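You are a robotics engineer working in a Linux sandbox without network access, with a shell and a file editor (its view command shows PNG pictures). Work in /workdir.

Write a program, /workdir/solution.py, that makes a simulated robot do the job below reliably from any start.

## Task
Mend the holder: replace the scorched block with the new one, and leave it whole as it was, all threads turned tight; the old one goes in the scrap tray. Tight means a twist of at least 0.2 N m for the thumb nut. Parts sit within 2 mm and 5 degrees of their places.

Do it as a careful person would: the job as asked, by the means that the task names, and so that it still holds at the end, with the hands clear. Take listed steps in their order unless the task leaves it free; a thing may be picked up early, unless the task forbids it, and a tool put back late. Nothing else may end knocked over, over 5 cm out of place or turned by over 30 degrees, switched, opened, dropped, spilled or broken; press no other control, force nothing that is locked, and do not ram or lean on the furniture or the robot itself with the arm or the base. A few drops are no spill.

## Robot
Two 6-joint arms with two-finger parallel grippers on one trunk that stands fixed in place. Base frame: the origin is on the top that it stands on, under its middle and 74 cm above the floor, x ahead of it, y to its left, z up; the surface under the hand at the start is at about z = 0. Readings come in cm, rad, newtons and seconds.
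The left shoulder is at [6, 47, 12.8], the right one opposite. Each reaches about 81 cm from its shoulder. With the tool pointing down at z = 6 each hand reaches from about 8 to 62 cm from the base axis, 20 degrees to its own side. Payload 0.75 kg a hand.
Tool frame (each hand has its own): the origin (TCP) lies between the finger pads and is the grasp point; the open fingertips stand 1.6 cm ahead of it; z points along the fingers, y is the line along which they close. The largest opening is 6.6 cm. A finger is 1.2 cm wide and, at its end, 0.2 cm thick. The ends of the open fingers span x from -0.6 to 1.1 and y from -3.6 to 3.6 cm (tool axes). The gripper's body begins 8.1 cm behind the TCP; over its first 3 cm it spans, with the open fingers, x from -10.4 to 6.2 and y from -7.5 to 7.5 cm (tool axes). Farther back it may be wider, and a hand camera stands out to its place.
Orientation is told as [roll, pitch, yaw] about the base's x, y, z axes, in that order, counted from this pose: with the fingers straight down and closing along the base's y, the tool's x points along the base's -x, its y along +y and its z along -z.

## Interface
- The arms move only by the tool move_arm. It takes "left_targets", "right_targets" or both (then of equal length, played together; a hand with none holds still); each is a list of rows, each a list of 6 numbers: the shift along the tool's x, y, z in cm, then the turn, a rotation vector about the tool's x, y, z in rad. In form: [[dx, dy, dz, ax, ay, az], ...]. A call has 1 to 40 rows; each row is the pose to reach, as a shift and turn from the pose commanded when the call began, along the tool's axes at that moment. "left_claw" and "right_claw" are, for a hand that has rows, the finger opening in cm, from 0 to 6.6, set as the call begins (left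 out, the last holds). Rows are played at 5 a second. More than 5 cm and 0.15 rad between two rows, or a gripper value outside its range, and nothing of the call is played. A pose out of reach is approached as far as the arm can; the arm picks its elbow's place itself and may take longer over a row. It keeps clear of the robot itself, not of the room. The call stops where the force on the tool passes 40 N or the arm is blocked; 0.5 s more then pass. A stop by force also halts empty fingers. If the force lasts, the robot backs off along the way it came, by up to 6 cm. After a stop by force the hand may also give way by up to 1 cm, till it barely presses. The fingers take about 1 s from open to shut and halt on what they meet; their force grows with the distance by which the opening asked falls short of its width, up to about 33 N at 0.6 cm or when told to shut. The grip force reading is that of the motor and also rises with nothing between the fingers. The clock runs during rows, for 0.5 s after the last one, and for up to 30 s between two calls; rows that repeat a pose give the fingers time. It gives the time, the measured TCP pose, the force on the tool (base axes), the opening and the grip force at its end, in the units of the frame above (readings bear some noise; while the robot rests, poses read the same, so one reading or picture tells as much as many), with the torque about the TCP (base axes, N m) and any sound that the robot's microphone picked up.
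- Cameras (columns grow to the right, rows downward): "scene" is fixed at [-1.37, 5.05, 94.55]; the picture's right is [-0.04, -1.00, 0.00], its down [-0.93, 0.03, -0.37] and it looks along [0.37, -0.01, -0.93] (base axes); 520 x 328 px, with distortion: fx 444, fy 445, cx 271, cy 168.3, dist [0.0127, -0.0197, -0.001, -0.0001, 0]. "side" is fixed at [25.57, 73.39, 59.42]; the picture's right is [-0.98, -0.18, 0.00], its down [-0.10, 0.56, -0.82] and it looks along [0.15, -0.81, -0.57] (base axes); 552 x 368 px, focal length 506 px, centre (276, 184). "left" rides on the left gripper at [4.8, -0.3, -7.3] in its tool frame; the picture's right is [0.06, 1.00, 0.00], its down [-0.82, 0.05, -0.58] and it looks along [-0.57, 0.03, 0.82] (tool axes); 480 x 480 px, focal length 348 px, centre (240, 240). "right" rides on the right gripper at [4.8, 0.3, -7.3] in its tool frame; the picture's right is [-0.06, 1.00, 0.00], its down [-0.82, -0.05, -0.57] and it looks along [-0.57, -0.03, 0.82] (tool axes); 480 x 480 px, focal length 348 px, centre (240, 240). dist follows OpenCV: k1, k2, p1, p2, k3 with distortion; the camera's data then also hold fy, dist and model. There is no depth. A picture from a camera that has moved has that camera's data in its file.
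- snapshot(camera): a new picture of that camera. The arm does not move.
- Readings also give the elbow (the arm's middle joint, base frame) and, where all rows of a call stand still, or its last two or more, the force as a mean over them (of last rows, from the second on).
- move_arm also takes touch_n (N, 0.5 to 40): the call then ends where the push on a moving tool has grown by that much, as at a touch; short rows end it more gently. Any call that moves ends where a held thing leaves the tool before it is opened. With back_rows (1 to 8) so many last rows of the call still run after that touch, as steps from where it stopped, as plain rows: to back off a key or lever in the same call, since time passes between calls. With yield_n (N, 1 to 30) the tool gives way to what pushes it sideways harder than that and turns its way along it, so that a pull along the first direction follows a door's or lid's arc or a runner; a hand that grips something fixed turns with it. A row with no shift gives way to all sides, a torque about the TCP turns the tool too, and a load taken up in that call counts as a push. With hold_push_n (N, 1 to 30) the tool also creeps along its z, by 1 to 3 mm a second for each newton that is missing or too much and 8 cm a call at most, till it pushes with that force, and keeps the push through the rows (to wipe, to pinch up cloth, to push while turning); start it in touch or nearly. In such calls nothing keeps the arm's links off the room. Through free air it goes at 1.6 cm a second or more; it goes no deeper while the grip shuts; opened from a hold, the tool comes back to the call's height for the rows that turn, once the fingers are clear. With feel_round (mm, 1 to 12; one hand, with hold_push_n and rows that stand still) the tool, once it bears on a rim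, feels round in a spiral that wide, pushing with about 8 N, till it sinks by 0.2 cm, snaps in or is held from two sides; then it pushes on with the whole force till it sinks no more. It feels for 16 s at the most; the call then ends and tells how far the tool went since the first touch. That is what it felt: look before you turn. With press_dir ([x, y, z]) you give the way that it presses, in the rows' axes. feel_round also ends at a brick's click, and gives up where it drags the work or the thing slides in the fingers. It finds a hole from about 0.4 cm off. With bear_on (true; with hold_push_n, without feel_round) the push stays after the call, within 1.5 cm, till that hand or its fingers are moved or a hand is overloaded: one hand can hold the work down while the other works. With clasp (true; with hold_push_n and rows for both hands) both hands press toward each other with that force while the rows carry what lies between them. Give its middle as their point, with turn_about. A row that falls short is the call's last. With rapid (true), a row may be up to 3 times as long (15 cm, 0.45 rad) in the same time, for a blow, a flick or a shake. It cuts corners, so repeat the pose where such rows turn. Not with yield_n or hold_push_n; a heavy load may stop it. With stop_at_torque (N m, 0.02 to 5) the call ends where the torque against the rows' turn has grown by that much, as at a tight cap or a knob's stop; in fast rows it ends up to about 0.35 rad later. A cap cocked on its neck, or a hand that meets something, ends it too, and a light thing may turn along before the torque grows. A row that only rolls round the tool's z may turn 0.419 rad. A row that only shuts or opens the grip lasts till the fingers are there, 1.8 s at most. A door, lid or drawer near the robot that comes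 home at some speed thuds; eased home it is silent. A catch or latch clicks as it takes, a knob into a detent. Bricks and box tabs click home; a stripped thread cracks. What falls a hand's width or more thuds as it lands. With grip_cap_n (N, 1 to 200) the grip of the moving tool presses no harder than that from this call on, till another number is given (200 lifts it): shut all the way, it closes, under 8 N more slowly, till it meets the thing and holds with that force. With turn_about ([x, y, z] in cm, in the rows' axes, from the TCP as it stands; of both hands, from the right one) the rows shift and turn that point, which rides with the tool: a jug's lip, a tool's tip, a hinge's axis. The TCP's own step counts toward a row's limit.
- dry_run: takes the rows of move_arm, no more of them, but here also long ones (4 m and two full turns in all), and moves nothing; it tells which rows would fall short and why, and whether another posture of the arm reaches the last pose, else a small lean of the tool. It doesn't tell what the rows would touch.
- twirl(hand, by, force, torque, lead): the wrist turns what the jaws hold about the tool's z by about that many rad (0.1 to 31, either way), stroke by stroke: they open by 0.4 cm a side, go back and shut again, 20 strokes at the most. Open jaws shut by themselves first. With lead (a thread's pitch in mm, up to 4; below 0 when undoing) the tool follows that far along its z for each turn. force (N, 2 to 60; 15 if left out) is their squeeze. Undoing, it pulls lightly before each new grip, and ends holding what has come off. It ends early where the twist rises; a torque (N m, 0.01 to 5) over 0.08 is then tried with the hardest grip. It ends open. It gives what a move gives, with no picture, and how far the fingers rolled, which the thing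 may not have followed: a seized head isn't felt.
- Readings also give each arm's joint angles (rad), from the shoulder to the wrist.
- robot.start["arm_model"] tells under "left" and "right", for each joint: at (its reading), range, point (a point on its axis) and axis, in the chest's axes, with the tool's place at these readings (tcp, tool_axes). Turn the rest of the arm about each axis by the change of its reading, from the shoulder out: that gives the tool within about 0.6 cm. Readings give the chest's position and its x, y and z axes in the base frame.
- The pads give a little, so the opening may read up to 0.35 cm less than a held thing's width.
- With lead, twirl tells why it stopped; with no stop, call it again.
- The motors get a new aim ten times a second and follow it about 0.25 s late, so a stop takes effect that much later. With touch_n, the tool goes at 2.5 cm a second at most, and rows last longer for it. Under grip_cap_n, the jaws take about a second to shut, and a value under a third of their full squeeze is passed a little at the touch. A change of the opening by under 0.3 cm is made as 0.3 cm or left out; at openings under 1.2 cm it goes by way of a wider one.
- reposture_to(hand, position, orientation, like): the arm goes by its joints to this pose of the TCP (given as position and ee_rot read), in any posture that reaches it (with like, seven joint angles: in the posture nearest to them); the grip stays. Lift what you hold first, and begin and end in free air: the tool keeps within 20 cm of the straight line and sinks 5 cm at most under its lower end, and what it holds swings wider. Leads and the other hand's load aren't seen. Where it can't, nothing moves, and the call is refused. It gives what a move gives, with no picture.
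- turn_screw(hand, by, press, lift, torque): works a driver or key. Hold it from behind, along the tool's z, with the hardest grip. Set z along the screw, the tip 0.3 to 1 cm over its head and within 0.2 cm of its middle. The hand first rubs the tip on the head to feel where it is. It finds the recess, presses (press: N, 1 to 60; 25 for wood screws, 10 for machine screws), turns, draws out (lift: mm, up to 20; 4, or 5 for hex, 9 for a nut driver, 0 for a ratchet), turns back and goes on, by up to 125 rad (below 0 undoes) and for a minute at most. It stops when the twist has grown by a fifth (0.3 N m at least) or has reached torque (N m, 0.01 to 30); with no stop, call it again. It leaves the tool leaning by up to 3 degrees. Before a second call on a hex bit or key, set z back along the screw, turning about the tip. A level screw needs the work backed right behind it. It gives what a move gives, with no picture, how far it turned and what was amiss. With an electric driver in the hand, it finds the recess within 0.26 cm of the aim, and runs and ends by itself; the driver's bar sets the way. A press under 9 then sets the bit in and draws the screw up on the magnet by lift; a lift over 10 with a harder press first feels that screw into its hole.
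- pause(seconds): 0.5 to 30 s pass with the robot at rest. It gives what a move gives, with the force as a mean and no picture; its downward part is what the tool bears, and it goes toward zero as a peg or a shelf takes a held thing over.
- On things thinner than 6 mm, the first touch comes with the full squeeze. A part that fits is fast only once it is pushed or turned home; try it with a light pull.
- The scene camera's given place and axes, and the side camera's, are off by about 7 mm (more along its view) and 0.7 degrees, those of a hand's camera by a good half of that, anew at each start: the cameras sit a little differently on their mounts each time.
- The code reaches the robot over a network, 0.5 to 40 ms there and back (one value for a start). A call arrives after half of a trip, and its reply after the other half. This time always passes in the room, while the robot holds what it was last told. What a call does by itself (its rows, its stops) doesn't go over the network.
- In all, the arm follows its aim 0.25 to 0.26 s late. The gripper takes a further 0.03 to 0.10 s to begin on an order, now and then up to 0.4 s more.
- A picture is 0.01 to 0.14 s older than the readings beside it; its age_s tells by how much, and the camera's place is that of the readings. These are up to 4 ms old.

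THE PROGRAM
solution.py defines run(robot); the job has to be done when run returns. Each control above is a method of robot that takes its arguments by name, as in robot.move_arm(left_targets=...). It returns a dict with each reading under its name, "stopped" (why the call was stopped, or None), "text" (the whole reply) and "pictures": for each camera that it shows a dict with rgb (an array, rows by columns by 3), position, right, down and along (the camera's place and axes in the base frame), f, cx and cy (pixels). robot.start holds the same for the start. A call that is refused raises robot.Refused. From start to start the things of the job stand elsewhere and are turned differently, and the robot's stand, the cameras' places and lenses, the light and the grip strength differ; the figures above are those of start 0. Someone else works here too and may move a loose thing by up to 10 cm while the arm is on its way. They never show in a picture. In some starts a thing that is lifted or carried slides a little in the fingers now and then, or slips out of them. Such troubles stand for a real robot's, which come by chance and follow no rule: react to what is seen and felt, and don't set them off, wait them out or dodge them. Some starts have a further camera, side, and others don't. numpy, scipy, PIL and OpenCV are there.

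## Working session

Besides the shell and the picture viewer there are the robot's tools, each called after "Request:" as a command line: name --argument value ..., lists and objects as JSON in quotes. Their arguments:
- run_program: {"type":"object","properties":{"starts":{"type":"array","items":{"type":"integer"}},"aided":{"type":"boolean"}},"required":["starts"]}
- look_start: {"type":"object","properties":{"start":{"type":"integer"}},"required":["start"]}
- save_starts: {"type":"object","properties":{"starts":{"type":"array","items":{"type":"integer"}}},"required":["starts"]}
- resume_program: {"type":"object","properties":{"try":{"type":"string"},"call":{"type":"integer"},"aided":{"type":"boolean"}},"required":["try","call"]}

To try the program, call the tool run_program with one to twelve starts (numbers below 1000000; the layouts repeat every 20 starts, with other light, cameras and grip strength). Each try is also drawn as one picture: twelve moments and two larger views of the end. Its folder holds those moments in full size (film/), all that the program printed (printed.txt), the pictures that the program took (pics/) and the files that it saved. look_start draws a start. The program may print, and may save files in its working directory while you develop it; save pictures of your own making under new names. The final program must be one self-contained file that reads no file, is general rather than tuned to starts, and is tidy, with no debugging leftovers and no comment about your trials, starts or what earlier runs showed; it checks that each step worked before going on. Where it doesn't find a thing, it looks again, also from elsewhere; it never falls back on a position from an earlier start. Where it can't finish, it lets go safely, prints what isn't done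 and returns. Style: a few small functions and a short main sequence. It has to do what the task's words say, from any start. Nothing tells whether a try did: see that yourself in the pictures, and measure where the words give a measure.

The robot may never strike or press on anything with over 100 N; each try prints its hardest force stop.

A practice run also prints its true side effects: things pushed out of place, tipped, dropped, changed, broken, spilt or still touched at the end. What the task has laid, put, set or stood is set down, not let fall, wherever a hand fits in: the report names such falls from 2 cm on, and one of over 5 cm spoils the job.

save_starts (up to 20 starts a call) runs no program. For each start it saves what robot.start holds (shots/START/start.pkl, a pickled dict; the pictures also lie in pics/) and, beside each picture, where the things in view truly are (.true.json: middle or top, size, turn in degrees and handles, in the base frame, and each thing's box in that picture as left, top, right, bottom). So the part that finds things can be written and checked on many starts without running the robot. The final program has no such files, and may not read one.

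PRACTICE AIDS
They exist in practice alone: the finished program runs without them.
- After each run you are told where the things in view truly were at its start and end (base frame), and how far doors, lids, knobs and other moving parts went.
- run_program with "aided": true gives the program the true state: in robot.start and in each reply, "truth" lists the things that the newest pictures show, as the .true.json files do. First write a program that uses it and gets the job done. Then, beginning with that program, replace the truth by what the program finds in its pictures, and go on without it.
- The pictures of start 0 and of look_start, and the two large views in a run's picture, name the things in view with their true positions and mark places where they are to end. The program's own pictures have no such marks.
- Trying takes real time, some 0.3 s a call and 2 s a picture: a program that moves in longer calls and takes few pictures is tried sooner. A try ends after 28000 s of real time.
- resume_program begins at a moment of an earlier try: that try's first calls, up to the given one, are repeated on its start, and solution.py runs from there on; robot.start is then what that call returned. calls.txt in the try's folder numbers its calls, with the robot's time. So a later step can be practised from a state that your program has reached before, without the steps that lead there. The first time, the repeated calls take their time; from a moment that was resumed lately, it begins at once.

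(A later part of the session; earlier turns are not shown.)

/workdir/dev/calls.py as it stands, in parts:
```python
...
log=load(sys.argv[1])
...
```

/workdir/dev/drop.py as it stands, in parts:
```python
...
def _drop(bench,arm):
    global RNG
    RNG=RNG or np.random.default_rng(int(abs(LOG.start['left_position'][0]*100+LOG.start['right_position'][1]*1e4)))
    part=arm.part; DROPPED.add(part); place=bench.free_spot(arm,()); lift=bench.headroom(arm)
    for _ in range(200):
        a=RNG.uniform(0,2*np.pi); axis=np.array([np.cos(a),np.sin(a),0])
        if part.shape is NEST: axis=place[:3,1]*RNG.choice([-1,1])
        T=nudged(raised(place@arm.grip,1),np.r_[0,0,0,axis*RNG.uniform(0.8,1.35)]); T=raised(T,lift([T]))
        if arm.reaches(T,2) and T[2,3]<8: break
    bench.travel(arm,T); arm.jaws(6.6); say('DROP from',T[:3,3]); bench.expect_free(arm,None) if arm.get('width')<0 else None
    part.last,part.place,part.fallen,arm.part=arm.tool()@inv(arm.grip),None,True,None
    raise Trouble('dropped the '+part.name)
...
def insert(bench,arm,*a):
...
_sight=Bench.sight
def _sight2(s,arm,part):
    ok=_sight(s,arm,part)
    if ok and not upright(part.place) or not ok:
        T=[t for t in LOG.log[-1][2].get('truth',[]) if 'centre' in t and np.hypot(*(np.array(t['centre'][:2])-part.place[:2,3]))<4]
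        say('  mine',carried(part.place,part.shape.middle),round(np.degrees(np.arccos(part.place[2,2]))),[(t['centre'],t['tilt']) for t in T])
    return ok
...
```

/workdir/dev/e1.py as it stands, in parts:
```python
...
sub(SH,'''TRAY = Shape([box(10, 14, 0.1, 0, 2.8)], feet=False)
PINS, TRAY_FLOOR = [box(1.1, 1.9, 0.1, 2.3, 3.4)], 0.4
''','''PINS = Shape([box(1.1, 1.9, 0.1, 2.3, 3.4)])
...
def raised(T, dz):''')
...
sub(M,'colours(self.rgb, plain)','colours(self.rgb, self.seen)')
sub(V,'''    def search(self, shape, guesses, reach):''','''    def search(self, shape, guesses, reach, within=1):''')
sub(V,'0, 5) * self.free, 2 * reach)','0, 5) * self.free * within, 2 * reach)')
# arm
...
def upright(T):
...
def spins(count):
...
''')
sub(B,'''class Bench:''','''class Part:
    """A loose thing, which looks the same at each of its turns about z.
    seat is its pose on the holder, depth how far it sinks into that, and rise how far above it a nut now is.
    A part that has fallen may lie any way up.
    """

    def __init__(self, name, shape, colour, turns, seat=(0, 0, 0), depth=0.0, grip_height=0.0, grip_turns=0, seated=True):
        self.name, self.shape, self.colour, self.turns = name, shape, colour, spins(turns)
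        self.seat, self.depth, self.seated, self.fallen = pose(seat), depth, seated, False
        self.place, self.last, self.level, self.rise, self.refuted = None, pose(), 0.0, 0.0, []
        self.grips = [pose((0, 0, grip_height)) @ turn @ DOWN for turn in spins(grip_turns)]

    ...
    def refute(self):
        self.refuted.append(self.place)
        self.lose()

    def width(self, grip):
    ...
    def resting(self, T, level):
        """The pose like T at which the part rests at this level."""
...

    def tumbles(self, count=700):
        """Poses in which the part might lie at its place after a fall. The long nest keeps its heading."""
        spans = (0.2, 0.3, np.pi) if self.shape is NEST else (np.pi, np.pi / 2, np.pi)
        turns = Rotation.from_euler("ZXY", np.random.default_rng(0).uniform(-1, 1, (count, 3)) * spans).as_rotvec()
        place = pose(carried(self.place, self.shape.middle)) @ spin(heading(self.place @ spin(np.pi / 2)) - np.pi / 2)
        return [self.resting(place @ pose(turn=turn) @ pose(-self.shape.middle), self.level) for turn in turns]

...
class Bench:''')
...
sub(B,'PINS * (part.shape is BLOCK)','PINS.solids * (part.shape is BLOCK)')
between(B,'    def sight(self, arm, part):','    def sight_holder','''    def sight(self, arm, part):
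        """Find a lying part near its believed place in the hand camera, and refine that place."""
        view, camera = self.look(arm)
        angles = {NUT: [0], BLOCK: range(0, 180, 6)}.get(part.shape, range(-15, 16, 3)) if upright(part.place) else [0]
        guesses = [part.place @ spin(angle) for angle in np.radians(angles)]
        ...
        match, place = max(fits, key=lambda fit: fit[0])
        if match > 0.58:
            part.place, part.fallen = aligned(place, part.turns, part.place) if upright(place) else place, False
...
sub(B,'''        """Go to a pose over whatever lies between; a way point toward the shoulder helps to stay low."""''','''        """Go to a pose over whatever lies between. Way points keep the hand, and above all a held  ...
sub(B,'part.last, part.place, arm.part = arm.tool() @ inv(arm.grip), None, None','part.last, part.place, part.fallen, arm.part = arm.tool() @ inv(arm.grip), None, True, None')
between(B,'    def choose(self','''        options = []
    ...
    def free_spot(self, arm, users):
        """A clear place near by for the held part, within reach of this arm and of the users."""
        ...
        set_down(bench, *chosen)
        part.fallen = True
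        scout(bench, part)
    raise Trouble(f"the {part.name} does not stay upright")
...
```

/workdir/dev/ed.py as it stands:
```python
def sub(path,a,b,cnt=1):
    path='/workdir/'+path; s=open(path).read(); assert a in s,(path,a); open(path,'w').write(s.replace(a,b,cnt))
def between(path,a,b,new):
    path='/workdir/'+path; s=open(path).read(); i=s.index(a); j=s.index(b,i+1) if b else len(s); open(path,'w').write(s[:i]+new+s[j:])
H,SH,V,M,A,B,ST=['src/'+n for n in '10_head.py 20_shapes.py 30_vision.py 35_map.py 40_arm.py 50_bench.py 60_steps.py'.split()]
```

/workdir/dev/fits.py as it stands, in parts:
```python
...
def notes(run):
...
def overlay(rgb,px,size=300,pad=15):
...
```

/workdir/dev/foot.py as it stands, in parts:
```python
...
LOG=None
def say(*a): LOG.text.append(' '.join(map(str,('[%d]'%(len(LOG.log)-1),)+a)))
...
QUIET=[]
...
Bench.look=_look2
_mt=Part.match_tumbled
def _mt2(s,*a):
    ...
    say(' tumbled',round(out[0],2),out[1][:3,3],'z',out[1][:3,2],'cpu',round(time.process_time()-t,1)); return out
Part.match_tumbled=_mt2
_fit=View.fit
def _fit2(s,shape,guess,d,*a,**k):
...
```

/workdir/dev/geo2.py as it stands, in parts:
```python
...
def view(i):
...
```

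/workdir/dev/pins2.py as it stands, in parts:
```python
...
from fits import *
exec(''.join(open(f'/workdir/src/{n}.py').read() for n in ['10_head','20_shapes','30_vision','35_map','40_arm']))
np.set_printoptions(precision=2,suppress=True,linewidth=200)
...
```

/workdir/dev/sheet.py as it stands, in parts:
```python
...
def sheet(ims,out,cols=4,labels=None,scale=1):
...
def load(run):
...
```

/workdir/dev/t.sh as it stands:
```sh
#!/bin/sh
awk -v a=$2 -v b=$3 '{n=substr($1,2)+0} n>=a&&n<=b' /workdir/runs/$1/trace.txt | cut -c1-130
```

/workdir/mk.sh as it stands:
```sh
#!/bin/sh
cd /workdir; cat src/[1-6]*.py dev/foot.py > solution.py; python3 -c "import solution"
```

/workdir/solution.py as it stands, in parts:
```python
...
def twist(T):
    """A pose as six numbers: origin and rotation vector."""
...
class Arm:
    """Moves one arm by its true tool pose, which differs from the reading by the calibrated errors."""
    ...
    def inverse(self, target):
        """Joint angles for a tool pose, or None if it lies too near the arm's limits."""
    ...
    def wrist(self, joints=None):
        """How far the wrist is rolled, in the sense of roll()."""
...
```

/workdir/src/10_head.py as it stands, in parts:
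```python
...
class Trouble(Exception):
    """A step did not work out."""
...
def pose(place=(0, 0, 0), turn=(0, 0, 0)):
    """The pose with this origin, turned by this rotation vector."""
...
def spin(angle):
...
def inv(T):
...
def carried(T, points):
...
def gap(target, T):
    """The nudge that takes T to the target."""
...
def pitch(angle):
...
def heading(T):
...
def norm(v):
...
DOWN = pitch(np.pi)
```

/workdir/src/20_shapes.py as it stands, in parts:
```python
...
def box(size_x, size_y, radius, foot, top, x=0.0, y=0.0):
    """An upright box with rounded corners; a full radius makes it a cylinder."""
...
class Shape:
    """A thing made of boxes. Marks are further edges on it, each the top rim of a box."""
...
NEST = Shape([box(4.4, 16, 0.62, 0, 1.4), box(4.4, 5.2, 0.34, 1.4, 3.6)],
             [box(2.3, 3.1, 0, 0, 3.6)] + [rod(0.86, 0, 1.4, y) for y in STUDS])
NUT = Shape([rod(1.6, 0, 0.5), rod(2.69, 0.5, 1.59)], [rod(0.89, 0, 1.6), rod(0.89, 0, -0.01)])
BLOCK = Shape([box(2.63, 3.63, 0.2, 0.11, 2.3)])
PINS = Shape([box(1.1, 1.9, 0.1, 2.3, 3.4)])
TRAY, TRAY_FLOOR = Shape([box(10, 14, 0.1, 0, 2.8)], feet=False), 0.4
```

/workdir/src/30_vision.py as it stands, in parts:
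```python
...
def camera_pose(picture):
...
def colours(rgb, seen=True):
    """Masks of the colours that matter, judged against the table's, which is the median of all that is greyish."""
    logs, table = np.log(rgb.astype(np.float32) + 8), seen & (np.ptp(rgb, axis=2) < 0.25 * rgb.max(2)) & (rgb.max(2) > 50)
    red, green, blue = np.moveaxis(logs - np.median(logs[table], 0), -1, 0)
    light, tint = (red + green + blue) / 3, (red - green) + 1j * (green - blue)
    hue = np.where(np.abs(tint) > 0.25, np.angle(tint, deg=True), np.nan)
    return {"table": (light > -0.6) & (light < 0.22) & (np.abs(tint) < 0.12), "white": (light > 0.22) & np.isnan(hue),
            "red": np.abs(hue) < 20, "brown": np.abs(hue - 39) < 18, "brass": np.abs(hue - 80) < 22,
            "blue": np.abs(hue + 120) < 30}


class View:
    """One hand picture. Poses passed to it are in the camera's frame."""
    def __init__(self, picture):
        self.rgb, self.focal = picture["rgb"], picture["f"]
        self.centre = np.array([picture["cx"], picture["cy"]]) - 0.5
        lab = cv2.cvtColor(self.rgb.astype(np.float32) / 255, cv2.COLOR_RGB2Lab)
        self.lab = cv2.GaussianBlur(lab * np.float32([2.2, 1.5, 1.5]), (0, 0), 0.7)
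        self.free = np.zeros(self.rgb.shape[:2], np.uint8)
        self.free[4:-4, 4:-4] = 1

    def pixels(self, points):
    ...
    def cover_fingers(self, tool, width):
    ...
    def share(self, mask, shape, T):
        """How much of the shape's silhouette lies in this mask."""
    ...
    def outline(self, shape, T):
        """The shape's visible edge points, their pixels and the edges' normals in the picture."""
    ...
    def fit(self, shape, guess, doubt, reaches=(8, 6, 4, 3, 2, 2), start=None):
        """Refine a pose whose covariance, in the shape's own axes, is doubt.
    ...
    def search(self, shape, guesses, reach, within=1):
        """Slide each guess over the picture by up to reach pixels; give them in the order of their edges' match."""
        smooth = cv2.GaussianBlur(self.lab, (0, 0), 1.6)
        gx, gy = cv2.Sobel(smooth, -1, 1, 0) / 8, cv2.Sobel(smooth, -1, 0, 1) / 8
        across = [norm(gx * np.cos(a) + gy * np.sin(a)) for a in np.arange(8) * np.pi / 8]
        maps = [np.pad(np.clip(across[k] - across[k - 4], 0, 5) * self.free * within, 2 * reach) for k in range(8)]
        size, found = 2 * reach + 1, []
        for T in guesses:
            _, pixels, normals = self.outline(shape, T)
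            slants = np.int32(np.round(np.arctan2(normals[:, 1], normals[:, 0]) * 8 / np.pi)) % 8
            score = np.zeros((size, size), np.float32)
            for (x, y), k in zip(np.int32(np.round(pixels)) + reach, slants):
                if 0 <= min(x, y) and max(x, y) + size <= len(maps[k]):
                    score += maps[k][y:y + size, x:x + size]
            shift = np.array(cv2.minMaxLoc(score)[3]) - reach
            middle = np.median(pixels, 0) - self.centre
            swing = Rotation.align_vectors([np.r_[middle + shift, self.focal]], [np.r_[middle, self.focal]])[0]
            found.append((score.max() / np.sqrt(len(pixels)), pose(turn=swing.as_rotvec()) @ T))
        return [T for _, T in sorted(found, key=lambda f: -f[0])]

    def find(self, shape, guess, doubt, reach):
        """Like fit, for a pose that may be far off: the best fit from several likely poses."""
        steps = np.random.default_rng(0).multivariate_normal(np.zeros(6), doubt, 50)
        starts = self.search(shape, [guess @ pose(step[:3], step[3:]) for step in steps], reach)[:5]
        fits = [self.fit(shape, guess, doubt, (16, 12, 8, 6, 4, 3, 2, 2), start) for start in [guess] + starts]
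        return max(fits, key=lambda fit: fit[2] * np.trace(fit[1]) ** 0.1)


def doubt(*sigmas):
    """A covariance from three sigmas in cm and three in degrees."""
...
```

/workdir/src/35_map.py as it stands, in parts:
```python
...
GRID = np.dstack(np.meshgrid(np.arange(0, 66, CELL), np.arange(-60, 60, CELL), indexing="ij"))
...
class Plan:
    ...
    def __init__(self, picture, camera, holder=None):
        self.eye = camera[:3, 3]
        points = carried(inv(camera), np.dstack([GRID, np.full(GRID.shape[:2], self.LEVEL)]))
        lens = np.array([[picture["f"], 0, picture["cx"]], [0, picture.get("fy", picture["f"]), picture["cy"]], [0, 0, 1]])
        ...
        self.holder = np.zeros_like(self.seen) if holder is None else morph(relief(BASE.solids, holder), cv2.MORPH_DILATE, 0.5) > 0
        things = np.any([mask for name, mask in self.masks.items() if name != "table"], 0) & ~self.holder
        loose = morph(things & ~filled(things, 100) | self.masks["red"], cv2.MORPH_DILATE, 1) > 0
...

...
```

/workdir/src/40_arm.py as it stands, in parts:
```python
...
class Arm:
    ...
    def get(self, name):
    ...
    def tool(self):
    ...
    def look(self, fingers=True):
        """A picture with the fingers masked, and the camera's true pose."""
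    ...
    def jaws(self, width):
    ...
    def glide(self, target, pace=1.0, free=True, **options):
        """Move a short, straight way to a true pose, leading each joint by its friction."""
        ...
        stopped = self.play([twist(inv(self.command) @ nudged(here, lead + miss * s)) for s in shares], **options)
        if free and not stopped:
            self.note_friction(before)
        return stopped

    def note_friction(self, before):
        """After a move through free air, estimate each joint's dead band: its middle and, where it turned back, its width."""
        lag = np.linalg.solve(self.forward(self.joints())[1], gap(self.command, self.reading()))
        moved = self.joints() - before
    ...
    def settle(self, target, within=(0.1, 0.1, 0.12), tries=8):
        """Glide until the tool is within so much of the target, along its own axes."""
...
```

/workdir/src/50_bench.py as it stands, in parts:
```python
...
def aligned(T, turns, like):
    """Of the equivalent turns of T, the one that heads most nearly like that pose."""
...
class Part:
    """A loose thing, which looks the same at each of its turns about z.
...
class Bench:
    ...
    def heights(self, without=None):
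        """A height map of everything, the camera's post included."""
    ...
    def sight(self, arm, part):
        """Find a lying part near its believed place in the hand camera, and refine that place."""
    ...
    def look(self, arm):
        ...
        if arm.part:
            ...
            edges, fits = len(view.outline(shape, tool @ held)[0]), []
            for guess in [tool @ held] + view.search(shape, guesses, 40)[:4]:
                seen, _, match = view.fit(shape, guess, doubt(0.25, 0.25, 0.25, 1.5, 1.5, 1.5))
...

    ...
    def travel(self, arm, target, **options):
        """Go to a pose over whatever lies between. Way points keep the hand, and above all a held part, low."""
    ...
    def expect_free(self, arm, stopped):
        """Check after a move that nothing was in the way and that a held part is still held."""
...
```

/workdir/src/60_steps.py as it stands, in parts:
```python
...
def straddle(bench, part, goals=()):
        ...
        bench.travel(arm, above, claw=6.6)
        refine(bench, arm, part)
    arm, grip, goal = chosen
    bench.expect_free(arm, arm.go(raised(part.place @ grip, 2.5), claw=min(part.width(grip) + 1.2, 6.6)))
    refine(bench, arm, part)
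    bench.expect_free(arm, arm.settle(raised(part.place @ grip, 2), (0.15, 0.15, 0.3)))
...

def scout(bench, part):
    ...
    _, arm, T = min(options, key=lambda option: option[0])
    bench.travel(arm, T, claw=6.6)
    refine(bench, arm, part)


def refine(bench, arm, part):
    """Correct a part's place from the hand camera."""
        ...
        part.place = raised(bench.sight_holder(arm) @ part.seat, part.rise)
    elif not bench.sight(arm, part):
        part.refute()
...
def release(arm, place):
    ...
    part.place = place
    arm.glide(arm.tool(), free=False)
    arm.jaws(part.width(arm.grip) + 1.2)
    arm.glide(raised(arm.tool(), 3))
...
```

```bash
cd /workdir && cat > dev/best.py <<'EOF'
import sys; sys.path.insert(0,'/workdir/dev')
from fits import *
ims=[];lab=[]
for arg in sys.argv[1:]:   # RUN:START/call,call : the best fit of each call
    run,calls=arg.split('/'); log=load(run); N=notes(run)
    for c in map(int,calls.split(',')):
        rgb=list(log[c][2]['pictures'].values())[0]['rgb']; F=[n for n in N if n[1]==c]
        n=max(F,key=lambda n:n[3]); ims.append(overlay(rgb,n[2],pad=40)); lab.append('%d %.2f'%(c,n[3]))
sheet(ims,'/workdir/view/a.png',min(4,len(ims)),lab)
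EOF
dev/t.sh 021_start43 272 283 | grep " fit"; dev/t.sh 021_start55 250 266 | grep " fit";  dev/t.sh 021_start55 225 243 | grep " fit"; python dev/calls.py 21:55 331 337 | cut -c1-200; grep -E "tumbled|mine|DROP" runs/021_start57/trace.txt | cut -c1-150
```

```text
[276]  fit block 0.72 [-0.5  0.4 -0.9  0.  -0.  -0.8]
[278]  fit block 0.83 [ 0.   0.5 -1.5 -0.  -0.   0.6]
[280]  fit block 0.74 [-0.   0.8 -1.6  0.  -0.   0. ]
[254]  fit block 0.69 [-0.2 -0.6 -1.5  0.  -0.  -0.9]
[254]  fit block 0.69 [-0.2 -0.6 -1.5  0.  -0.  -0.9]
[256]  fit block 0.7 [ 0.1  0.6 -1.4 -0.   0.  -0.4]
[259]  fit block 0.76 [ 0.  -0.1 -0.8 -0.1  0.   0.2]
[261]  fit block 0.83 [ 0.2 -2.3 -2.7  0.1 -0.   0.6]
[232]  fit block 0.72 [ 0.8  0.4 -0.7 -0.   0.1  1.1]
[234]  fit block 0.7 [ 0.8  0.5 -1.4 -0.   0.   0.1]
[234]  fit block 0.68 [ 0.2  0.4 -1.4 -0.1  0.   0.1]
[237]  fit block 0.76 [ 0.2 -0.2 -1.5 -0.   0.   0.2]
[239]  fit block 0.75 [-0.1 -0.3 -1.6  0.1 -0.   0.2]
331 l 3 [-1.06  0.07  1.15 -0.03  0.01 -0.03] {'touch_n': 12} P [40.05, 18.73, 5.1] j6 1.473 F [0.2, 0.2, 1.6] Tz -0.05 w 3.79 
332 l 4 [-1.35  0.07  1.6  -0.01 -0.   -0.  ] {'touch_n': 12} P [40.18, 18.59, 3.67] j6 1.337 F [-1.2, 0.4, 9.8] Tz 0.03 w 3.78 
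333 l 2 [-0.49  0.42  0.47 -0.01 -0.02  0.01] {'touch_n': 12} P [40.27, 18.53, 3.64] j6 1.326 F [-3.8, 4.0, 16.9] Tz -0.12 w 3.83 
334 l 2 [-0.48  0.23  0.32 -0.01 -0.01 -0.01] {'touch_n': 12} P [40.28, 18.52, 3.62] j6 1.37 F [-2.5, 2.9, 20.1] Tz -0.11 w 3.79 
335 l 2 [-1.24  0.35  0.24 -0.01 -0.02  0.01] {'touch_n': 12} P [40.27, 18.48, 3.62] j6 1.333 F [0.7, 0.4, 25.5] Tz -0.02 w 3.78 
336 l 2 [-2.28  0.72  1.25 -0.02 -0.06  0.  ]  P [40.21, 18.44, 3.69] j6 1.358 F [0.7, 1.7, 4.4] Tz -0.04 w 3.79 row 2 (left hand): the force on the tool passed i
337 l 1 [0. 0. 0. 0. 0. 0.] {'grip_cap_n': 34, 'claw': 4.79} P [40.2, 18.46, 3.68] j6 1.365 F [0.3, 0.5, 1.2] Tz -0.01 w 4.79 
[110] DROP from [34.97  2.9   5.45]
[178] DROP from [25.   24.98  6.17]
[207] DROP from [15.03 17.02  4.97]
[229] DROP from [35.01 12.04  4.46]
[238]  tumbled 0.87 [35.73  9.43  2.58] z [-0.94  0.21 -0.27] cpu 2.5
[307] DROP from [15.06  1.97  5.83]
[315]  tumbled 0.73 [13.49 -0.81  2.25] z [0.72 0.67 0.19] cpu 2.5
[360]  tumbled 0.87 [18.75 16.47 -0.01] z [-0.  0.  1.] cpu 11.6
[398]  tumbled 0.95 [37.12  4.18 -0.07] z [-0.04 -0.03  1.  ] cpu 3.8
[477]  tumbled 0.95 [32.67 24.59  1.22] z [ 0.01 -0.01 -1.  ] cpu 4.0
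[477]   mine [32.68 24.58  0.18] 179 [([31.9, 25.3, 0.8], 180)]
[480]   mine [32.41 24.61  0.32] 177 [([31.9, 25.3, 0.8], 180)]
[482]  tumbled 0.58 [32.39 24.74  1.51] z [-0.01 -0.07 -1.  ] cpu 3.7
[482]   mine [32.38 24.67  0.47] 176 [([31.9, 25.3, 0.8], 180)]
[506]  tumbled 0.79 [ 7.22 17.42  1.22] z [ 1.    0.07 -0.02] cpu 3.6
[506]   mine [ 8.25 17.49  1.23] 91 [([7.3, 18.3, 1.4], 90)]
[509]   mine [ 8.25 17.53  1.39] 87 [([7.3, 18.3, 1.4], 90)]
[511]   mine [ 8.07 17.55  1.09] 88 [([7.3, 18.3, 1.4], 90)]
[532]  tumbled 0.95 [ 7.38 17.   -0.26] z [0.03 0.04 1.  ] cpu 3.6
```

```bash
cd /workdir && python dev/best.py 21:55/232,237,254,261,277,315,328 21:43/276,280 21:57/238,315,482 && python - <<'EOF'
import sys,glob; sys.path.insert(0,'/workdir/dev')
import pickle,numpy as np
F=[]
for d in glob.glob('/workdir/runs/020_start*'):
    for n,k,o in pickle.load(open(d+'/log.pkl','rb')):
        if k.get('touch_n')==12:
            s='left' if 'left_targets' in k else 'right'; F.append(o[s+'_wrist_force'])
F=np.array(F); print(len(F),np.percentile(F,[0,0.1,1,50,99,99.9,100],axis=0).T.round(1))
EOF
```

```text
1325 [[-4.4 -2.9 -2.4  0.1  2.8  4.   5.9]
 [-7.3 -6.6 -4.3 -0.1  4.   5.2  5.4]
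 [-3.4 -3.3 -2.5 -0.2  1.9  2.8  3.6]]
```

View /workdir/view/a.png

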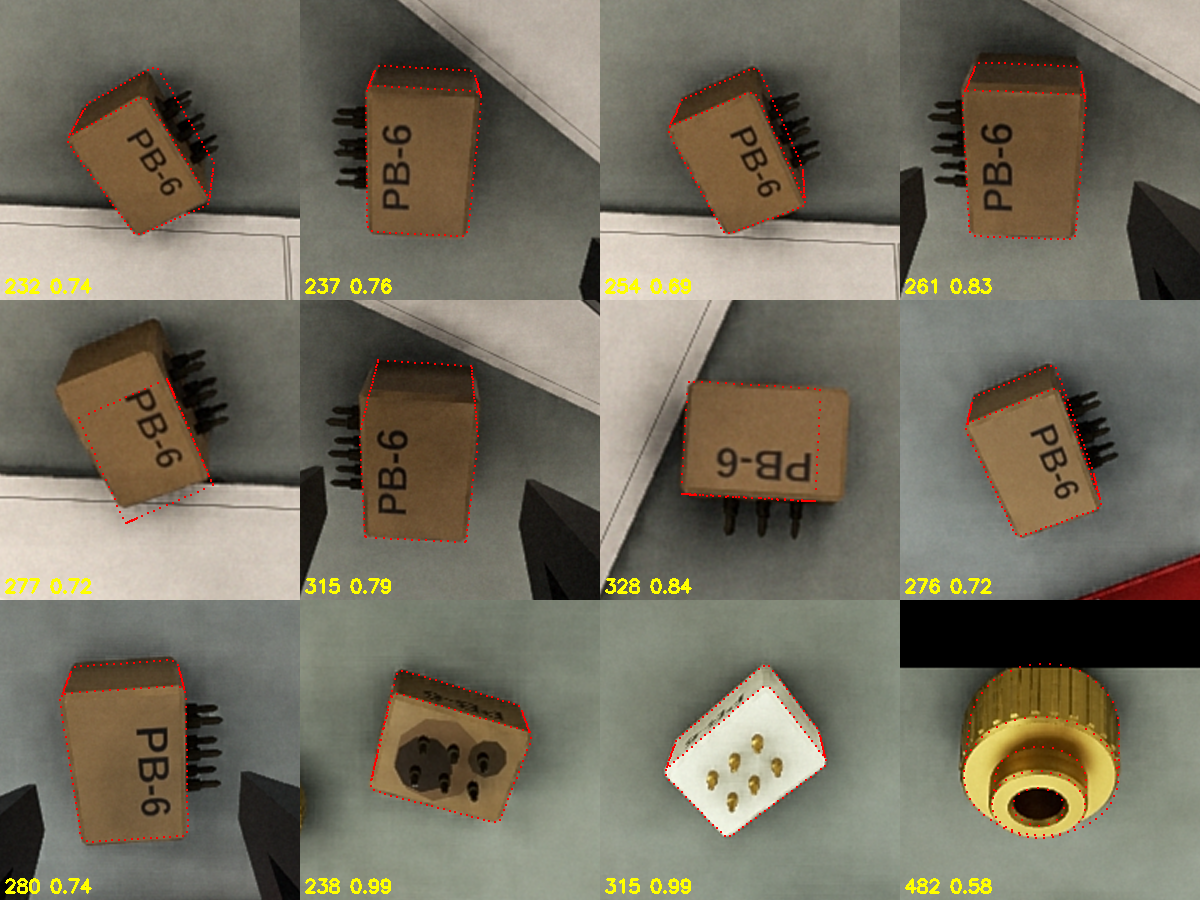

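```bash
cd /workdir && cat > dev/e2.py <<'EOF'
import sys; sys.path.insert(0,'/workdir/dev')
from ed import *
sub(V,'def search(self, shape, guesses, reach, within=1):','def search(self, shape, guesses, reach):')
sub(V,' * self.free * within, 2 * reach)',' * self.free, 2 * reach)')
between(B,'    def tumbles(self','class Bench:','''    def match(self, view, camera, T, level, reach=60, turning=True, tilt=0.5):
        """The best fit of the part at this level, tipped like T to within tilt degrees: how well it matches, and its pose."""
        angles = range(0, 360, 6) if self.shape in (NUT, BLOCK) else range(-15, 16, 3)
        about = pose(carried(T, self.shape.middle))
        guesses = [inv(camera) @ about @ spin(angle) @ inv(about) @ self.resting(T, level) for angle in np.radians(angles if turning else [0])]
        found, best = view.search(self.shape, guesses, reach)[0]
        top, eye = self.shape.size * (0, 0, 0.8), camera[:3, 3]
        guess, ray = camera @ best, carried(camera @ found, top) - eye
        guess[:3, 3] += eye + ray * (carried(guess, top)[2] - eye[2]) / ray[2] - carried(guess, top)
        axes = np.kron(np.eye(2), guess[:3, :3])
        seen, _, match = view.fit(self.shape, inv(camera) @ guess, axes.T @ doubt(0.5, 0.5, 0.3, tilt, tilt, 5) @ axes)
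        return match * (view.share(view.masks[self.colour], self.shape, seen) > 0.25), camera @ seen

    def match_fallen(self, view, camera):
        """Like match, for every way in which the part may lie or lean. The pins tell a block's top."""
        middle, fits = self.shape.middle, []
        place = pose(carried(self.place, middle)) @ spin(heading(self.place @ spin(np.pi / 2)) - np.pi / 2)
        turns = {NUT: [pose()], BLOCK: spins(4)[:2], NEST: spins(2)}[self.shape]
        for turn, angle in itertools.product(turns, np.arange(0, 91 if self.shape is BLOCK else 181, 22.5)):
            leaning = angle % 90 > 0
            T = place @ inv(turn) @ pitch(np.radians(angle)) @ turn @ pose(-middle)
            match, T = self.match(view, camera, T, self.level, tilt=10 if leaning else 1)
            for T in (T, T @ pose(2 * middle) @ DOWN) if self.shape is BLOCK else (T,):
                pins = view.share(view.masks["brass" if self.colour == "white" else "black"], PINS, inv(camera) @ T)
                fits.append((match - 0.1 * leaning + 0.03 * T[2, 2] + (self.shape is BLOCK) * min(pins, 0.25), match, T))
        return max(fits, key=lambda fit: fit[0])[1:]


''')
sub(V,'''            found.append((score.max() / np.sqrt(len(pixels)), pose(turn=swing.as_rotvec()) @ T))
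        return [T for _, T in sorted(found, key=lambda f: -f[0])]''','''            found.append((score.max() / np.sqrt(len(pixels)), pose(turn=swing.as_rotvec()) @ T, T))
        return [f[1:] for f in sorted(found, key=lambda f: -f[0])]''')
sub(V,'give them in the order of their edges\' match."""','gives (slid, guess) pairs, the best match first."""')
sub(V,'starts = self.search(shape, [guess @ pose(step[:3], step[3:]) for step in steps], reach)[:5]','starts = [T for T, _ in self.search(shape, [guess @ pose(step[:3], step[3:]) for step in steps], reach)[:5]]')
sub(B,'view.search(shape, guesses, 40)[:4]:','[T for T, _ in view.search(shape, guesses, 40)[:4]]:')
sub(V,'''        self.free = np.zeros(self.rgb.shape[:2], np.uint8)''','''        self.masks, self.free = colours(self.rgb), np.zeros(self.rgb.shape[:2], np.uint8)''')
sub(V,'''            "blue": np.abs(hue + 120) < 30}''','''            "blue": np.abs(hue + 120) < 30, "black": light < -1.1}''')
sub(M,'if name != "table"], 0)','if name not in ("table", "black")], 0)')
between(B,'''        angles = {NUT: [0], BLOCK''','''        if match > 0.58:''','''        standing = upright(part.place)
        options = dict(turning=part.shape is not NUT) if standing else dict(turning=False, tilt=3)
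        match, place = part.match(view, camera, part.place, part.level, **options)
        if match < 0.7 and part is not self.tray:
            near = self.heights(part)[norm(GRID - part.place[:2, 3]) < 3]
            fits = [part.match(view, camera, part.place, level, 100, **options) for level in np.unique(near) if (near == level).sum() > 25]
            match, place = max([(match + 0.1, place)] + fits, key=lambda fit: fit[0])
        if part.fallen:
            match, place = max([(match * upright(place) - 0.15, place), part.match_fallen(view, camera)], key=lambda fit: fit[0])
''')
sub(B,'''        self.refuted.append(self.place)
''','''        self.refuted.append(self.place)
        self.fallen = self.shape is not TRAY
''')
sub('dev/foot.py','_mt=Part.match_tumbled','_mt=Part.match_fallen'); sub('dev/foot.py','Part.match_tumbled=_mt2','Part.match_fallen=_mt2')
EOF
python dev/e2.py && ./mk.sh && cat > dev/fallen.py <<'EOF'
import sys,time; sys.path.insert(0,'/workdir/dev')
from fits import *
exec(''.join(open(f'/workdir/src/{n}.py').read() for n in ['10_head','20_shapes','30_vision','35_map','40_arm','50_bench']).replace("        return max(fits, key=lambda fit: fit[0])[1:]","        FITS[:]=sorted(fits,key=lambda f:-f[0])\n        return max(fits, key=lambda fit: fit[0])[1:]"))
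np.set_printoptions(precision=2,suppress=True,linewidth=200)
FITS=[]; ims=[];lab=[]
for arg in sys.argv[1:]:
    run,calls,*col=arg.split('/'); log=load(run); N=notes(run)
    for c in map(int,calls.split(',')):
        n=[n for n in N if n[1]==c][0]; (side,pic),=log[c][2]['pictures'].items(); v=View(pic); o=log[c-1][2]
        mount=inv(pose(o[side+'_position'], Rotation.from_euler("xyz", o[side+"_ee_rot"]).as_rotvec()) @ DOWN)@camera_pose(pic)
        v.cover_fingers(inv(mount),o[side+'_width'])
        shape={'nut':NUT,'block':BLOCK,'nest':NEST}[n[6]]; p=Part('x',shape,col[0] if col else {NUT:'brass',BLOCK:'brown',NEST:'blue'}[shape],2); p.place=pose(); cam=inv(n[5])
        if (cam[:3,:3]@camera_pose(pic)[2,:3])[2]<0.98: print(c,'not level'); continue
        t=time.process_time(); m,T=p.match_fallen(v,cam)
        print(run,c,' | '.join('%.2f %.2f %3.0f z%.2f'%(f[0],f[1],np.degrees(np.arccos(f[2][2,2])),carried(f[2],shape.hull)[:,2].min()) for f in FITS[:4]),'cpu %.1f'%(time.process_time()-t))
        px=v.outline(shape,inv(cam)@T)[1]
        if shape is BLOCK: px=np.vstack([px,v.pixels(carried(inv(cam)@T,np.outer(np.linspace(2.3,3.4,12),(0,0,1))))])
        ims.append(overlay(pic['rgb'],px,240,30)); lab.append('%d %.2f'%(c,m))
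sheet(ims,'/workdir/view/a.png',5,lab)
EOF
python dev/fallen.py 21:55/232,237,254,261,277,315 21:43/276,280 21:57/238 21:57/315/white 21:57/360,398,477,532 20:55/346,349
```

```text
21:55 232 0.92 0.78 111 z0.08 | 0.85 0.71 111 z-0.06 | 0.84 0.59  90 z-0.02 | 0.81 0.71   0 z0.02 cpu 2.9
21:55 237 0.86 0.76   0 z-0.04 | 0.86 0.76   0 z-0.04 | 0.82 0.57  90 z0.03 | 0.77 0.76 180 z-0.04 cpu 2.9
21:55 254 0.87 0.73 109 z0.08 | 0.80 0.55  90 z-0.14 | 0.79 0.69   0 z-0.04 | 0.79 0.69   0 z-0.04 cpu 3.0
21:55 261 0.94 0.83   0 z-0.17 | 0.94 0.83   0 z-0.17 | 0.85 0.62  90 z-0.13 | 0.82 0.83 180 z-0.17 cpu 2.9
21:55 277 0.83 0.58  90 z0.01 | 0.80 0.66 111 z-0.03 | 0.77 0.68   0 z-0.02 | 0.77 0.68   0 z-0.02 cpu 2.9
21:55 315 0.86 0.75   0 z-0.14 | 0.86 0.75   0 z-0.14 | 0.82 0.57  90 z0.01 | 0.74 0.75 180 z-0.14 cpu 3.1
21:43 276 0.85 0.60  90 z0.07 | 0.83 0.58  90 z0.16 | 0.78 0.69   0 z-0.01 | 0.78 0.69   0 z-0.01 cpu 2.9
21:43 280 0.85 0.75   0 z-0.05 | 0.85 0.75   0 z-0.05 | 0.77 0.75 180 z-0.05 | 0.77 0.75 180 z-0.05 cpu 2.9
21:57 238 1.27 0.99   0 z0.07 | 1.27 0.99   0 z0.07 | 1.13 0.99 180 z0.07 | 1.13 0.99 180 z0.07 cpu 3.0
21:57 315 1.23 0.99   0 z0.15 | 1.23 0.99   0 z0.15 | 1.06 0.99 180 z0.15 | 1.06 0.99 180 z0.15 cpu 2.8
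21:57 360 0.89 0.86   0 z-0.02 | 0.89 0.86   0 z-0.02 | 0.53 0.56 179 z-0.31 | 0.53 0.56 179 z-0.31 cpu 5.4
21:57 398 0.97 0.94   0 z-0.04 | 0.68 0.75  19 z-0.10 | 0.65 0.73  42 z-0.02 | 0.51 0.54 180 z0.29 cpu 3.6
21:57 477 0.90 0.93 180 z-0.33 | 0.57 0.54   0 z-0.22 | 0.57 0.69 154 z-0.17 | 0.53 0.66 151 z-0.12 cpu 3.6
532 not level
20:55 346 0.70 0.70  90 z-0.07 | 0.45 0.42   0 z-0.10 | 0.39 0.42 180 z-0.00 | 0.36 0.44  24 z-0.05 cpu 3.5
20:55 349 0.78 0.78  90 z-0.06 | 0.41 0.48  18 z0.02 | 0.40 0.51 112 z0.03 | 0.39 0.47  43 z0.13 cpu 3.5
```

```bash
cd /workdir && cat > dev/blk.py <<'EOF'
import sys,time; sys.path.insert(0,'/workdir/dev')
from fits import *
exec(''.join(open(f'/workdir/src/{n}.py').read() for n in ['10_head','20_shapes','30_vision','35_map','40_arm','50_bench']))
np.set_printoptions(precision=2,suppress=True,linewidth=200)
D=[]
for arg in '21:55/232,237,254,261,277,315 21:43/276,280 21:57/238 21:57/315/white 20:53/227,231/white 20:56/223,227/white'.split():
    run,calls,*col=arg.split('/'); log=load(run); N=notes(run)
    for c in map(int,calls.split(',')):
        n=[n for n in N if n[1]==c][0]; (side,pic),=log[c][2]['pictures'].items(); v=View(pic); o=log[c-1][2]
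        mount=inv(pose(o[side+'_position'], Rotation.from_euler("xyz", o[side+"_ee_rot"]).as_rotvec()) @ DOWN)@camera_pose(pic)
        v.cover_fingers(inv(mount),o[side+'_width']); D.append((v,inv(n[5]),col[0] if col else 'brown',len(D)<8))
ims=[]
for dims in (2.63,3.63,.2,.11,2.3),(2.63,3.63,.2,0,2.3),(2.63,3.63,.2,0,2.4),(2.6,3.6,.15,0,2.4),(2.6,3.6,.15,0.05,2.35),(2.6,3.6,.1,0,2.4):
    BLOCK=Shape([box(*dims)]); out=[]
    for v,cam,col,side in D:
        p=Part('x',BLOCK,col,2); m,T=p.match(v,cam,pose(BLOCK.middle)@pitch(np.pi/2*side)@pose(-BLOCK.middle),0,tilt=1 if side else .5); out.append((m,carried(T,BLOCK.hull)[:,2].min()))
        if dims==(2.6,3.6,.15,0,2.4) and len(ims)<8: ims.append(overlay(v.rgb,v.outline(BLOCK,inv(cam)@T)[1],300,10))
    print(dims,np.array(out)[:,0],np.array(out)[:8,1].mean().round(2),np.array(out)[8:,1].mean().round(2))
sheet(ims,'/workdir/view/a.png',4)
EOF
python dev/blk.py
```

```text
(2.63, 3.63, 0.2, 0.11, 2.3) [0.59 0.51 0.55 0.56 0.58 0.57 0.58 0.51 0.99 0.99 0.98 0.99 0.99 0.98] -0.01 0.13
(2.63, 3.63, 0.2, 0, 2.3) [0.5  0.62 0.55 0.7  0.67 0.64 0.78 0.7  0.99 0.99 0.98 0.99 0.99 0.98] 0.1 0.0
(2.63, 3.63, 0.2, 0, 2.4) [0.64 0.88 0.62 0.7  0.7  0.67 0.71 0.74 0.99 0.96 0.98 0.98 0.99 0.98] 0.03 -0.11
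(2.6, 3.6, 0.15, 0, 2.4) [0.64 0.89 0.62 0.72 0.64 0.68 0.72 0.78 0.98 0.96 0.98 0.98 0.95 0.98] 0.07 -0.03
(2.6, 3.6, 0.15, 0.05, 2.35) [0.49 0.6  0.56 0.72 0.65 0.66 0.79 0.63 0.99 0.96 0.98 0.98 0.96 0.98] 0.14 0.1
(2.6, 3.6, 0.1, 0, 2.4) [0.61 0.87 0.63 0.65 0.64 0.62 0.74 0.84 0.94 0.91 0.96 0.97 0.91 0.95] 0.03 -0.06
```

View /workdir/view/a.png

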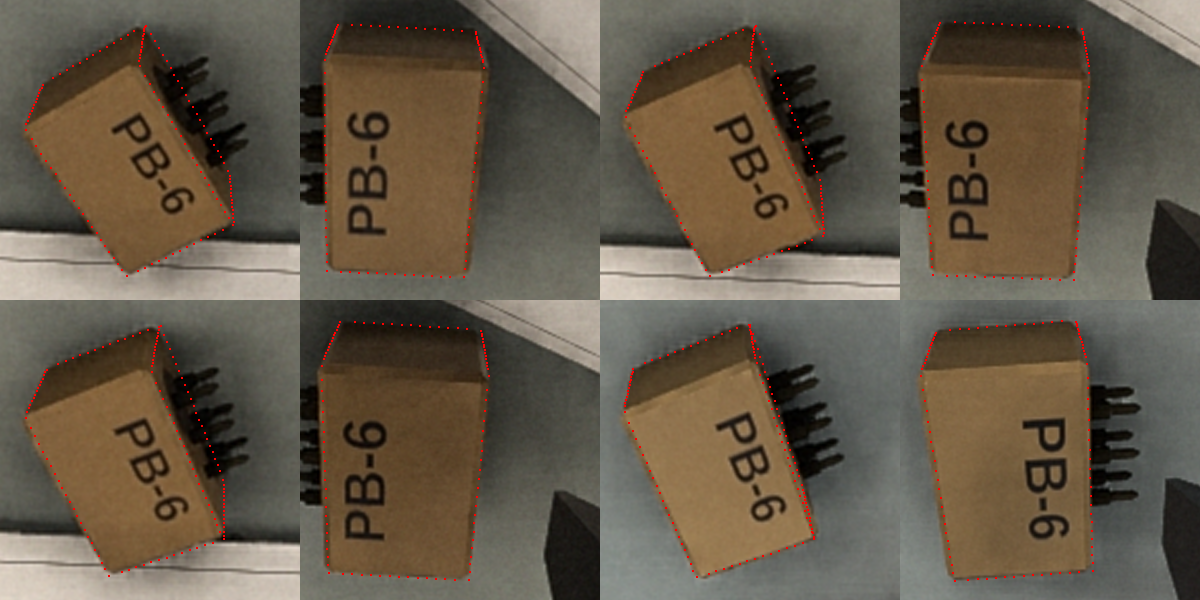

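```bash
cd /workdir && cat > dev/e3.py <<'EOF'
import sys; sys.path.insert(0,'/workdir/dev')
from ed import *
sub(SH,'BLOCK = Shape([box(2.63, 3.63, 0.2, 0.11, 2.3)])','BLOCK = Shape([box(2.61, 3.61, 0.18, 0, 2.39)])')
sub(SH,'0.1, 2.3, 3.4)','0.1, 2.4, 3.4)')
between(B,'    def match(self','class Bench:','''    def lies(self):
        """The ways in which the part may lie or lean after a fall; a block's other way up is left to match()."""
        place = pose(carried(self.place, self.shape.middle)) @ spin(heading(self.place @ spin(np.pi / 2)) - np.pi / 2)
        turns, most = {NUT: (spins(1), 180), BLOCK: (spins(4)[:2], 90), NEST: (spins(2), 180), TRAY: (spins(1), 0)}[self.shape]
        return [place @ inv(turn) @ pitch(angle) @ turn @ pose(-self.shape.middle)
                for turn in turns for angle in np.radians(np.arange(0, most + 1, 22.5))]

    def match(self, view, camera, T, level):
        """Fit the part as resting at this level, tipped like T. Gives a rank, the share of edges that match and the pose."""
        angles = range(-15, 16, 3) if self.shape in (NEST, TRAY) else range(0, 360, 360 if self.shape is NUT and abs(T[2, 2]) > 0.98 else 6)
        about, top, eye = pose(carried(T, self.shape.middle)), self.shape.size * (0, 0, 0.8), camera[:3, 3]
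        guesses = [inv(camera) @ about @ spin(angle) @ inv(about) @ self.resting(T, level) for angle in np.radians(angles)]
        slid, guess = (camera @ U for U in view.search(self.shape, guesses, 70)[0])
        ray = carried(slid, top) - eye
        guess[:3, 3] += eye + ray * (carried(guess, top)[2] - eye[2]) / ray[2] - carried(guess, top)
        leaning, axes = np.abs(guess[2, :3]).max() < 0.98, np.kron(np.eye(2), guess[:3, :3])
        tilt = 10 if leaning else 0.5 if upright(guess) else 2
        seen, _, match = view.fit(self.shape, inv(camera) @ guess, axes.T @ doubt(0.5, 0.5, 0.3, tilt, tilt, 5) @ axes)
        match *= view.share(view.masks[self.colour], self.shape, seen) > 0.25
        pins = 0.0
        if self.shape is BLOCK:
            mask = view.masks["brass" if self.colour == "white" else "black"]
            pins, seen = max(((1.5 * min(view.share(mask, PINS, U), 0.2) + 0.02 * (camera @ U)[2, 2], U)
                              for U in (seen, seen @ pose(2 * BLOCK.middle) @ DOWN)), key=lambda way: way[0])
        return match + pins - 0.12 * leaning + 0.03 * (camera @ seen)[2, 2], match, camera @ seen


''')
between(B,'    def sight(self','    def sight_holder','''    def sight(self, arm, part, anew):
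        """Find a lying part near its believed place in the hand camera; anew, it may lie any way and on anything near."""
        (view, camera), heights = self.look(arm), self.heights(part)
        lies, levels = [part.place], {part.level}
        if anew:
            near = heights[norm(GRID - part.place[:2, 3]) < 3]
            lies, levels = part.lies(), levels | {level for level in np.unique(near) if (near == level).sum() > 25}
        _, match, place = max((part.match(view, camera, T, level) for T in lies for level in levels), key=lambda fit: fit[0])
        if match > 0.5:
            part.place = place if part.shape is NUT and not upright(place) else aligned(place, part.turns, part.place)
            foot = carried(place, part.shape.hull)[:, 2].min()
            part.level = min(np.unique(heights), key=lambda level: abs(level - foot))
        return match > 0.5

''')
sub(B,'''        self.fallen = self.shape is not TRAY
''','')
sub(B,'''    A part that has fallen may lie any way up.
''','')
sub(B,'self.seat, self.depth, self.seated, self.fallen = pose(seat), depth, seated, False','self.seat, self.depth, self.seated = pose(seat), depth, seated')
sub(B,'part.last, part.place, part.fallen, arm.part = arm.tool() @ inv(arm.grip), None, True, None','part.last, part.place, arm.part = arm.tool() @ inv(arm.grip), None, None')
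sub(ST,'''        part.fallen = True
''','')
sub(ST,'''    bench.travel(arm, T, claw=6.6)
    refine(bench, arm, part)''','''    bench.travel(arm, T, claw=6.6)
    refine(bench, arm, part, anew=True)''')
sub(ST,'def refine(bench, arm, part):','def refine(bench, arm, part, anew=False):')
sub(ST,'bench.sight(arm, part):','bench.sight(arm, part, anew):')
sub(ST,'''    refine(bench, arm, part)
    bench.expect_free(arm, arm.settle(raised(''','''    refine(bench, arm, part)
    if norm(gap(part.place @ grip, arm.tool())[3:]) > 0.5:
        raise Trouble(f"the {part.name} has turned")
    bench.expect_free(arm, arm.settle(raised(''')
sub(ST,'''            arm.glide(arm.tool(), free=False)
            arm.jaws(max(''','''            arm.glide(arm.tool(), free=False)
            arm.jaws(max(''')
sub(A,'''        if free and not stopped:
            self.note_friction(before)
        return stopped

    def note''','''        if free and not stopped:
            if self.get("wrist_force")[2] > 8:
                return "the hand bears on something"
            self.note_friction(before)
        return stopped

    def note''')
between('dev/foot.py','_mt=Part.match_fallen','_fit=View.fit','''_pm=Part.match; RANKS=[]
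def _pm2(s,view,camera,T,level):
    QUIET.append(1)
    try: out=_pm(s,view,camera,T,level)
    finally: QUIET.pop()
    RANKS.append(out+(camera,level)); return out
Part.match=_pm2
_sight0=Bench.sight
def _sight1(s,arm,part,anew):
    RANKS.clear(); t=time.process_time(); before=part.place; ok=_sight0(s,arm,part,anew); RANKS.sort(key=lambda f:-f[0]); b=RANKS[0]
    tilt=lambda f: round(np.degrees(np.arccos(np.clip(f[2][2,2],-1,1)))); other=[f for f in RANKS if abs(tilt(f)-tilt(b))>15][:1]
    say(' sight',part.name,*['%.2f %.2f tilt %d |'%(f[0],f[1],tilt(f)) for f in [b]+other],carried(b[2],part.shape.middle),'cpu %.0f'%(time.process_time()-t))
    LOG.notes.append(('sight',len(LOG.log)-1,View(list(LOG.log[-1][2]['pictures'].values())[0]).outline(part.shape,inv(b[3])@b[2])[1],b[0],b[3],before,part.name)); return ok
Bench.sight=_sight1
''')
sub('dev/drop.py','def _sight2(s,arm,part):\n    ok=_sight(s,arm,part)','def _sight2(s,arm,part,anew):\n    ok=_sight(s,arm,part,anew)')
sub('dev/drop.py','part.last,part.place,part.fallen,arm.part=arm.tool()@inv(arm.grip),None,True,None','part.last,part.place,arm.part=arm.tool()@inv(arm.grip),None,None')
sub('dev/drop.py','place=bench.free_spot(arm,()); ','bench.taboo+=[pose((10,y,0)) for y in (-9,-3,3,9)]+[pose((16,y,0)) for y in (-12,-6,0,6,12)]; place=bench.free_spot(arm,()); del bench.taboo[-9:]; ')
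EOF
python dev/e3.py && ./mk.sh && python - <<'EOF'
import sys; sys.path.insert(0,'/workdir/dev')
from sheet import *
log=load('21:43')
for c in 258,259,261: 
    o=log[c][2]; print(c,o['text'][:330].replace('\n',' / ')); print(o['right_position'],o['right_ee_rot'],o['right_joint angles'],o['right_elbow'],o['left_position'])
EOF
```

```text
258 clock: 399.3 / left_position: [22.12, -0.83, 8.61] / left_ee_rot: [0.382, 0.162, -1.224] / left_wrist_force: [0.9, -4.7, -1.4] / left_wrist_torque: [-0.04, 0.05, -0.03] / left_width: 2.5 / left_grip_force: 32.3 / left_joint angles: [1.382, 0.73, 0.0, 0.983, -0.353, 1.646, 0.138] / left_elbow: [10.61, 23.01, 31.19] / right_position: [24.25, -45.56
[24.25, -45.56, 23.36] [0.075, -0.033, 0.009] [-0.003, -0.609, 0.0, 2.098, 0.075, 1.621, -0.009] [-6.31, -47.0, 40.8] [22.12, -0.83, 8.61]
259 clock: 400.8 / left_position: [14.46, 9.32, 8.6] / left_ee_rot: [0.979, 0.309, -1.089] / left_wrist_force: [-0.2, -3.3, -1.8] / left_wrist_torque: [-0.03, 0.11, -0.03] / left_width: 2.5 / left_grip_force: 32.9 / left_joint angles: [1.667, 0.621, 0.0, 1.454, -0.675, 1.84, 0.501] / left_elbow: [3.92, 24.82, 33.7] / left hand out of reach, approache
[24.25, -45.56, 23.36] [0.075, -0.033, 0.009] [-0.003, -0.609, 0.0, 2.098, 0.075, 1.621, -0.009] [-6.31, -47.0, 40.8] [14.46, 9.32, 8.6]
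261 clock: 403.1 / left_position: [12.28, 10.81, 16.27] / left_ee_rot: [0.993, 0.305, -1.079] / left_wrist_force: [-0.9, -3.7, -1.0] / left_wrist_torque: [0.03, 0.0, 0.0] / left_width: 2.5 / left_grip_force: 32.7 / left_joint angles: [1.716, 0.482, 0.0, 1.426, -0.686, 2.007, 0.433] / left_elbow: [3.19, 27.99, 36.6] / left hand out of reach, approache
[24.25, -45.56, 23.36] [0.075, -0.033, 0.009] [-0.003, -0.609, 0.0, 2.098, 0.075, 1.621, -0.009] [-6.31, -47.0, 40.8] [12.28, 10.81, 16.27]
```

```bash
cd /workdir && cat src/[1-6]*.py > solution.py && cat >> solution.py <<'EOF'

def run(robot):
    import pickle
    rng=np.random.default_rng(1); arm=Arm(robot,'left'); out=[]
    while len(out)<260:
        r,a=rng.uniform(7,20),rng.uniform(-1.0,1.5); lean=rng.uniform(0,0.7)*(len(out)%2); b=rng.uniform(0,6.28)
        T=pose((r*np.cos(a),r*np.sin(a),rng.uniform(2,12)),(lean*np.cos(b),lean*np.sin(b),0))@spin(rng.uniform(-3.1,3.1))@DOWN
        j=arm.inverse(T)
        if j is None: continue
        wind=arm.wrist(j)-arm.wrist(); A=arm.command; B=T@spin(-wind)
        mid=pose((12,10,0))@B
        rows=[twist(inv(A)@U) for U in (mid,mid@spin(wind/2),mid@spin(wind),T)]
        try: o=robot.dry_run(left_targets=[x.tolist() for x in rows])
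        except robot.Refused as e: print('refused',e); out.append(None); continue
        out.append((T,j,o['text']))
    pickle.dump(out,open('probe.pkl','wb'))
    for x in [x for x in out if x][:5]: print(x[2][:300])
EOF
python -c "import solution"
```

```text
(no output)
```

Request:
run_program --starts '[59]' --aided true

```text
start 59: the program ran to its end; ended at 2 s after 260 calls; force stops 0; side effects: none; picture: runs/022_start59/film.png
truly, at the start (base frame, cm): block middle [12.6, 3.3, 1.7], turned 36.0 degrees; connector nest middle [24.5, 0.0, 4.2], turned -90.0 degrees; thumb nut middle [24.5, 6.4, 4.6], turned -90.0 degrees; thumb nut middle [24.5, -6.4, 4.6], turned -90.0 degrees; scorched block middle [24.5, 0.0, 3.1], turned -90.0 degrees; scrap tray top [22.0, -24.1, 0.4], turned -97.0 degrees; scrap tray middle [22.0, -24.1, 1.4], turned -97.0 degrees; test holder leaflet middle [55.0, 10.5, 13.3], turned -75.0 degrees
truly, at the end (base frame, cm): block middle [12.6, 3.3, 1.7], turned 36.0 degrees; connector nest middle [24.5, 0.0, 4.2], turned -90.0 degrees; thumb nut middle [24.5, 6.4, 4.6], turned -90.0 degrees; thumb nut middle [24.5, -6.4, 4.6], turned -90.0 degrees; scorched block middle [24.5, 0.0, 3.1], turned -90.0 degrees; scrap tray top [22.0, -24.1, 0.4], turned -97.0 degrees; scrap tray middle [22.0, -24.1, 1.4], turned -97.0 degrees; test holder leaflet middle [55.0, 10.5, 13.3], turned -75.0 degrees
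every row is in reach
every row is in reach
every row is in reach
left hand would fall short: row 3, 4 (row 3: joint 6 at its end (1 is at the shoulder); short by 0.1 cm and 0.855 rad; another posture of the arm reaches the last pose)
left hand would fall short: row 3, 4 (row 3: joint 6 at its end (1 is at the shoulder); short by 0.2 cm and 0.681 rad; another posture of the arm reaches the last pose)
```

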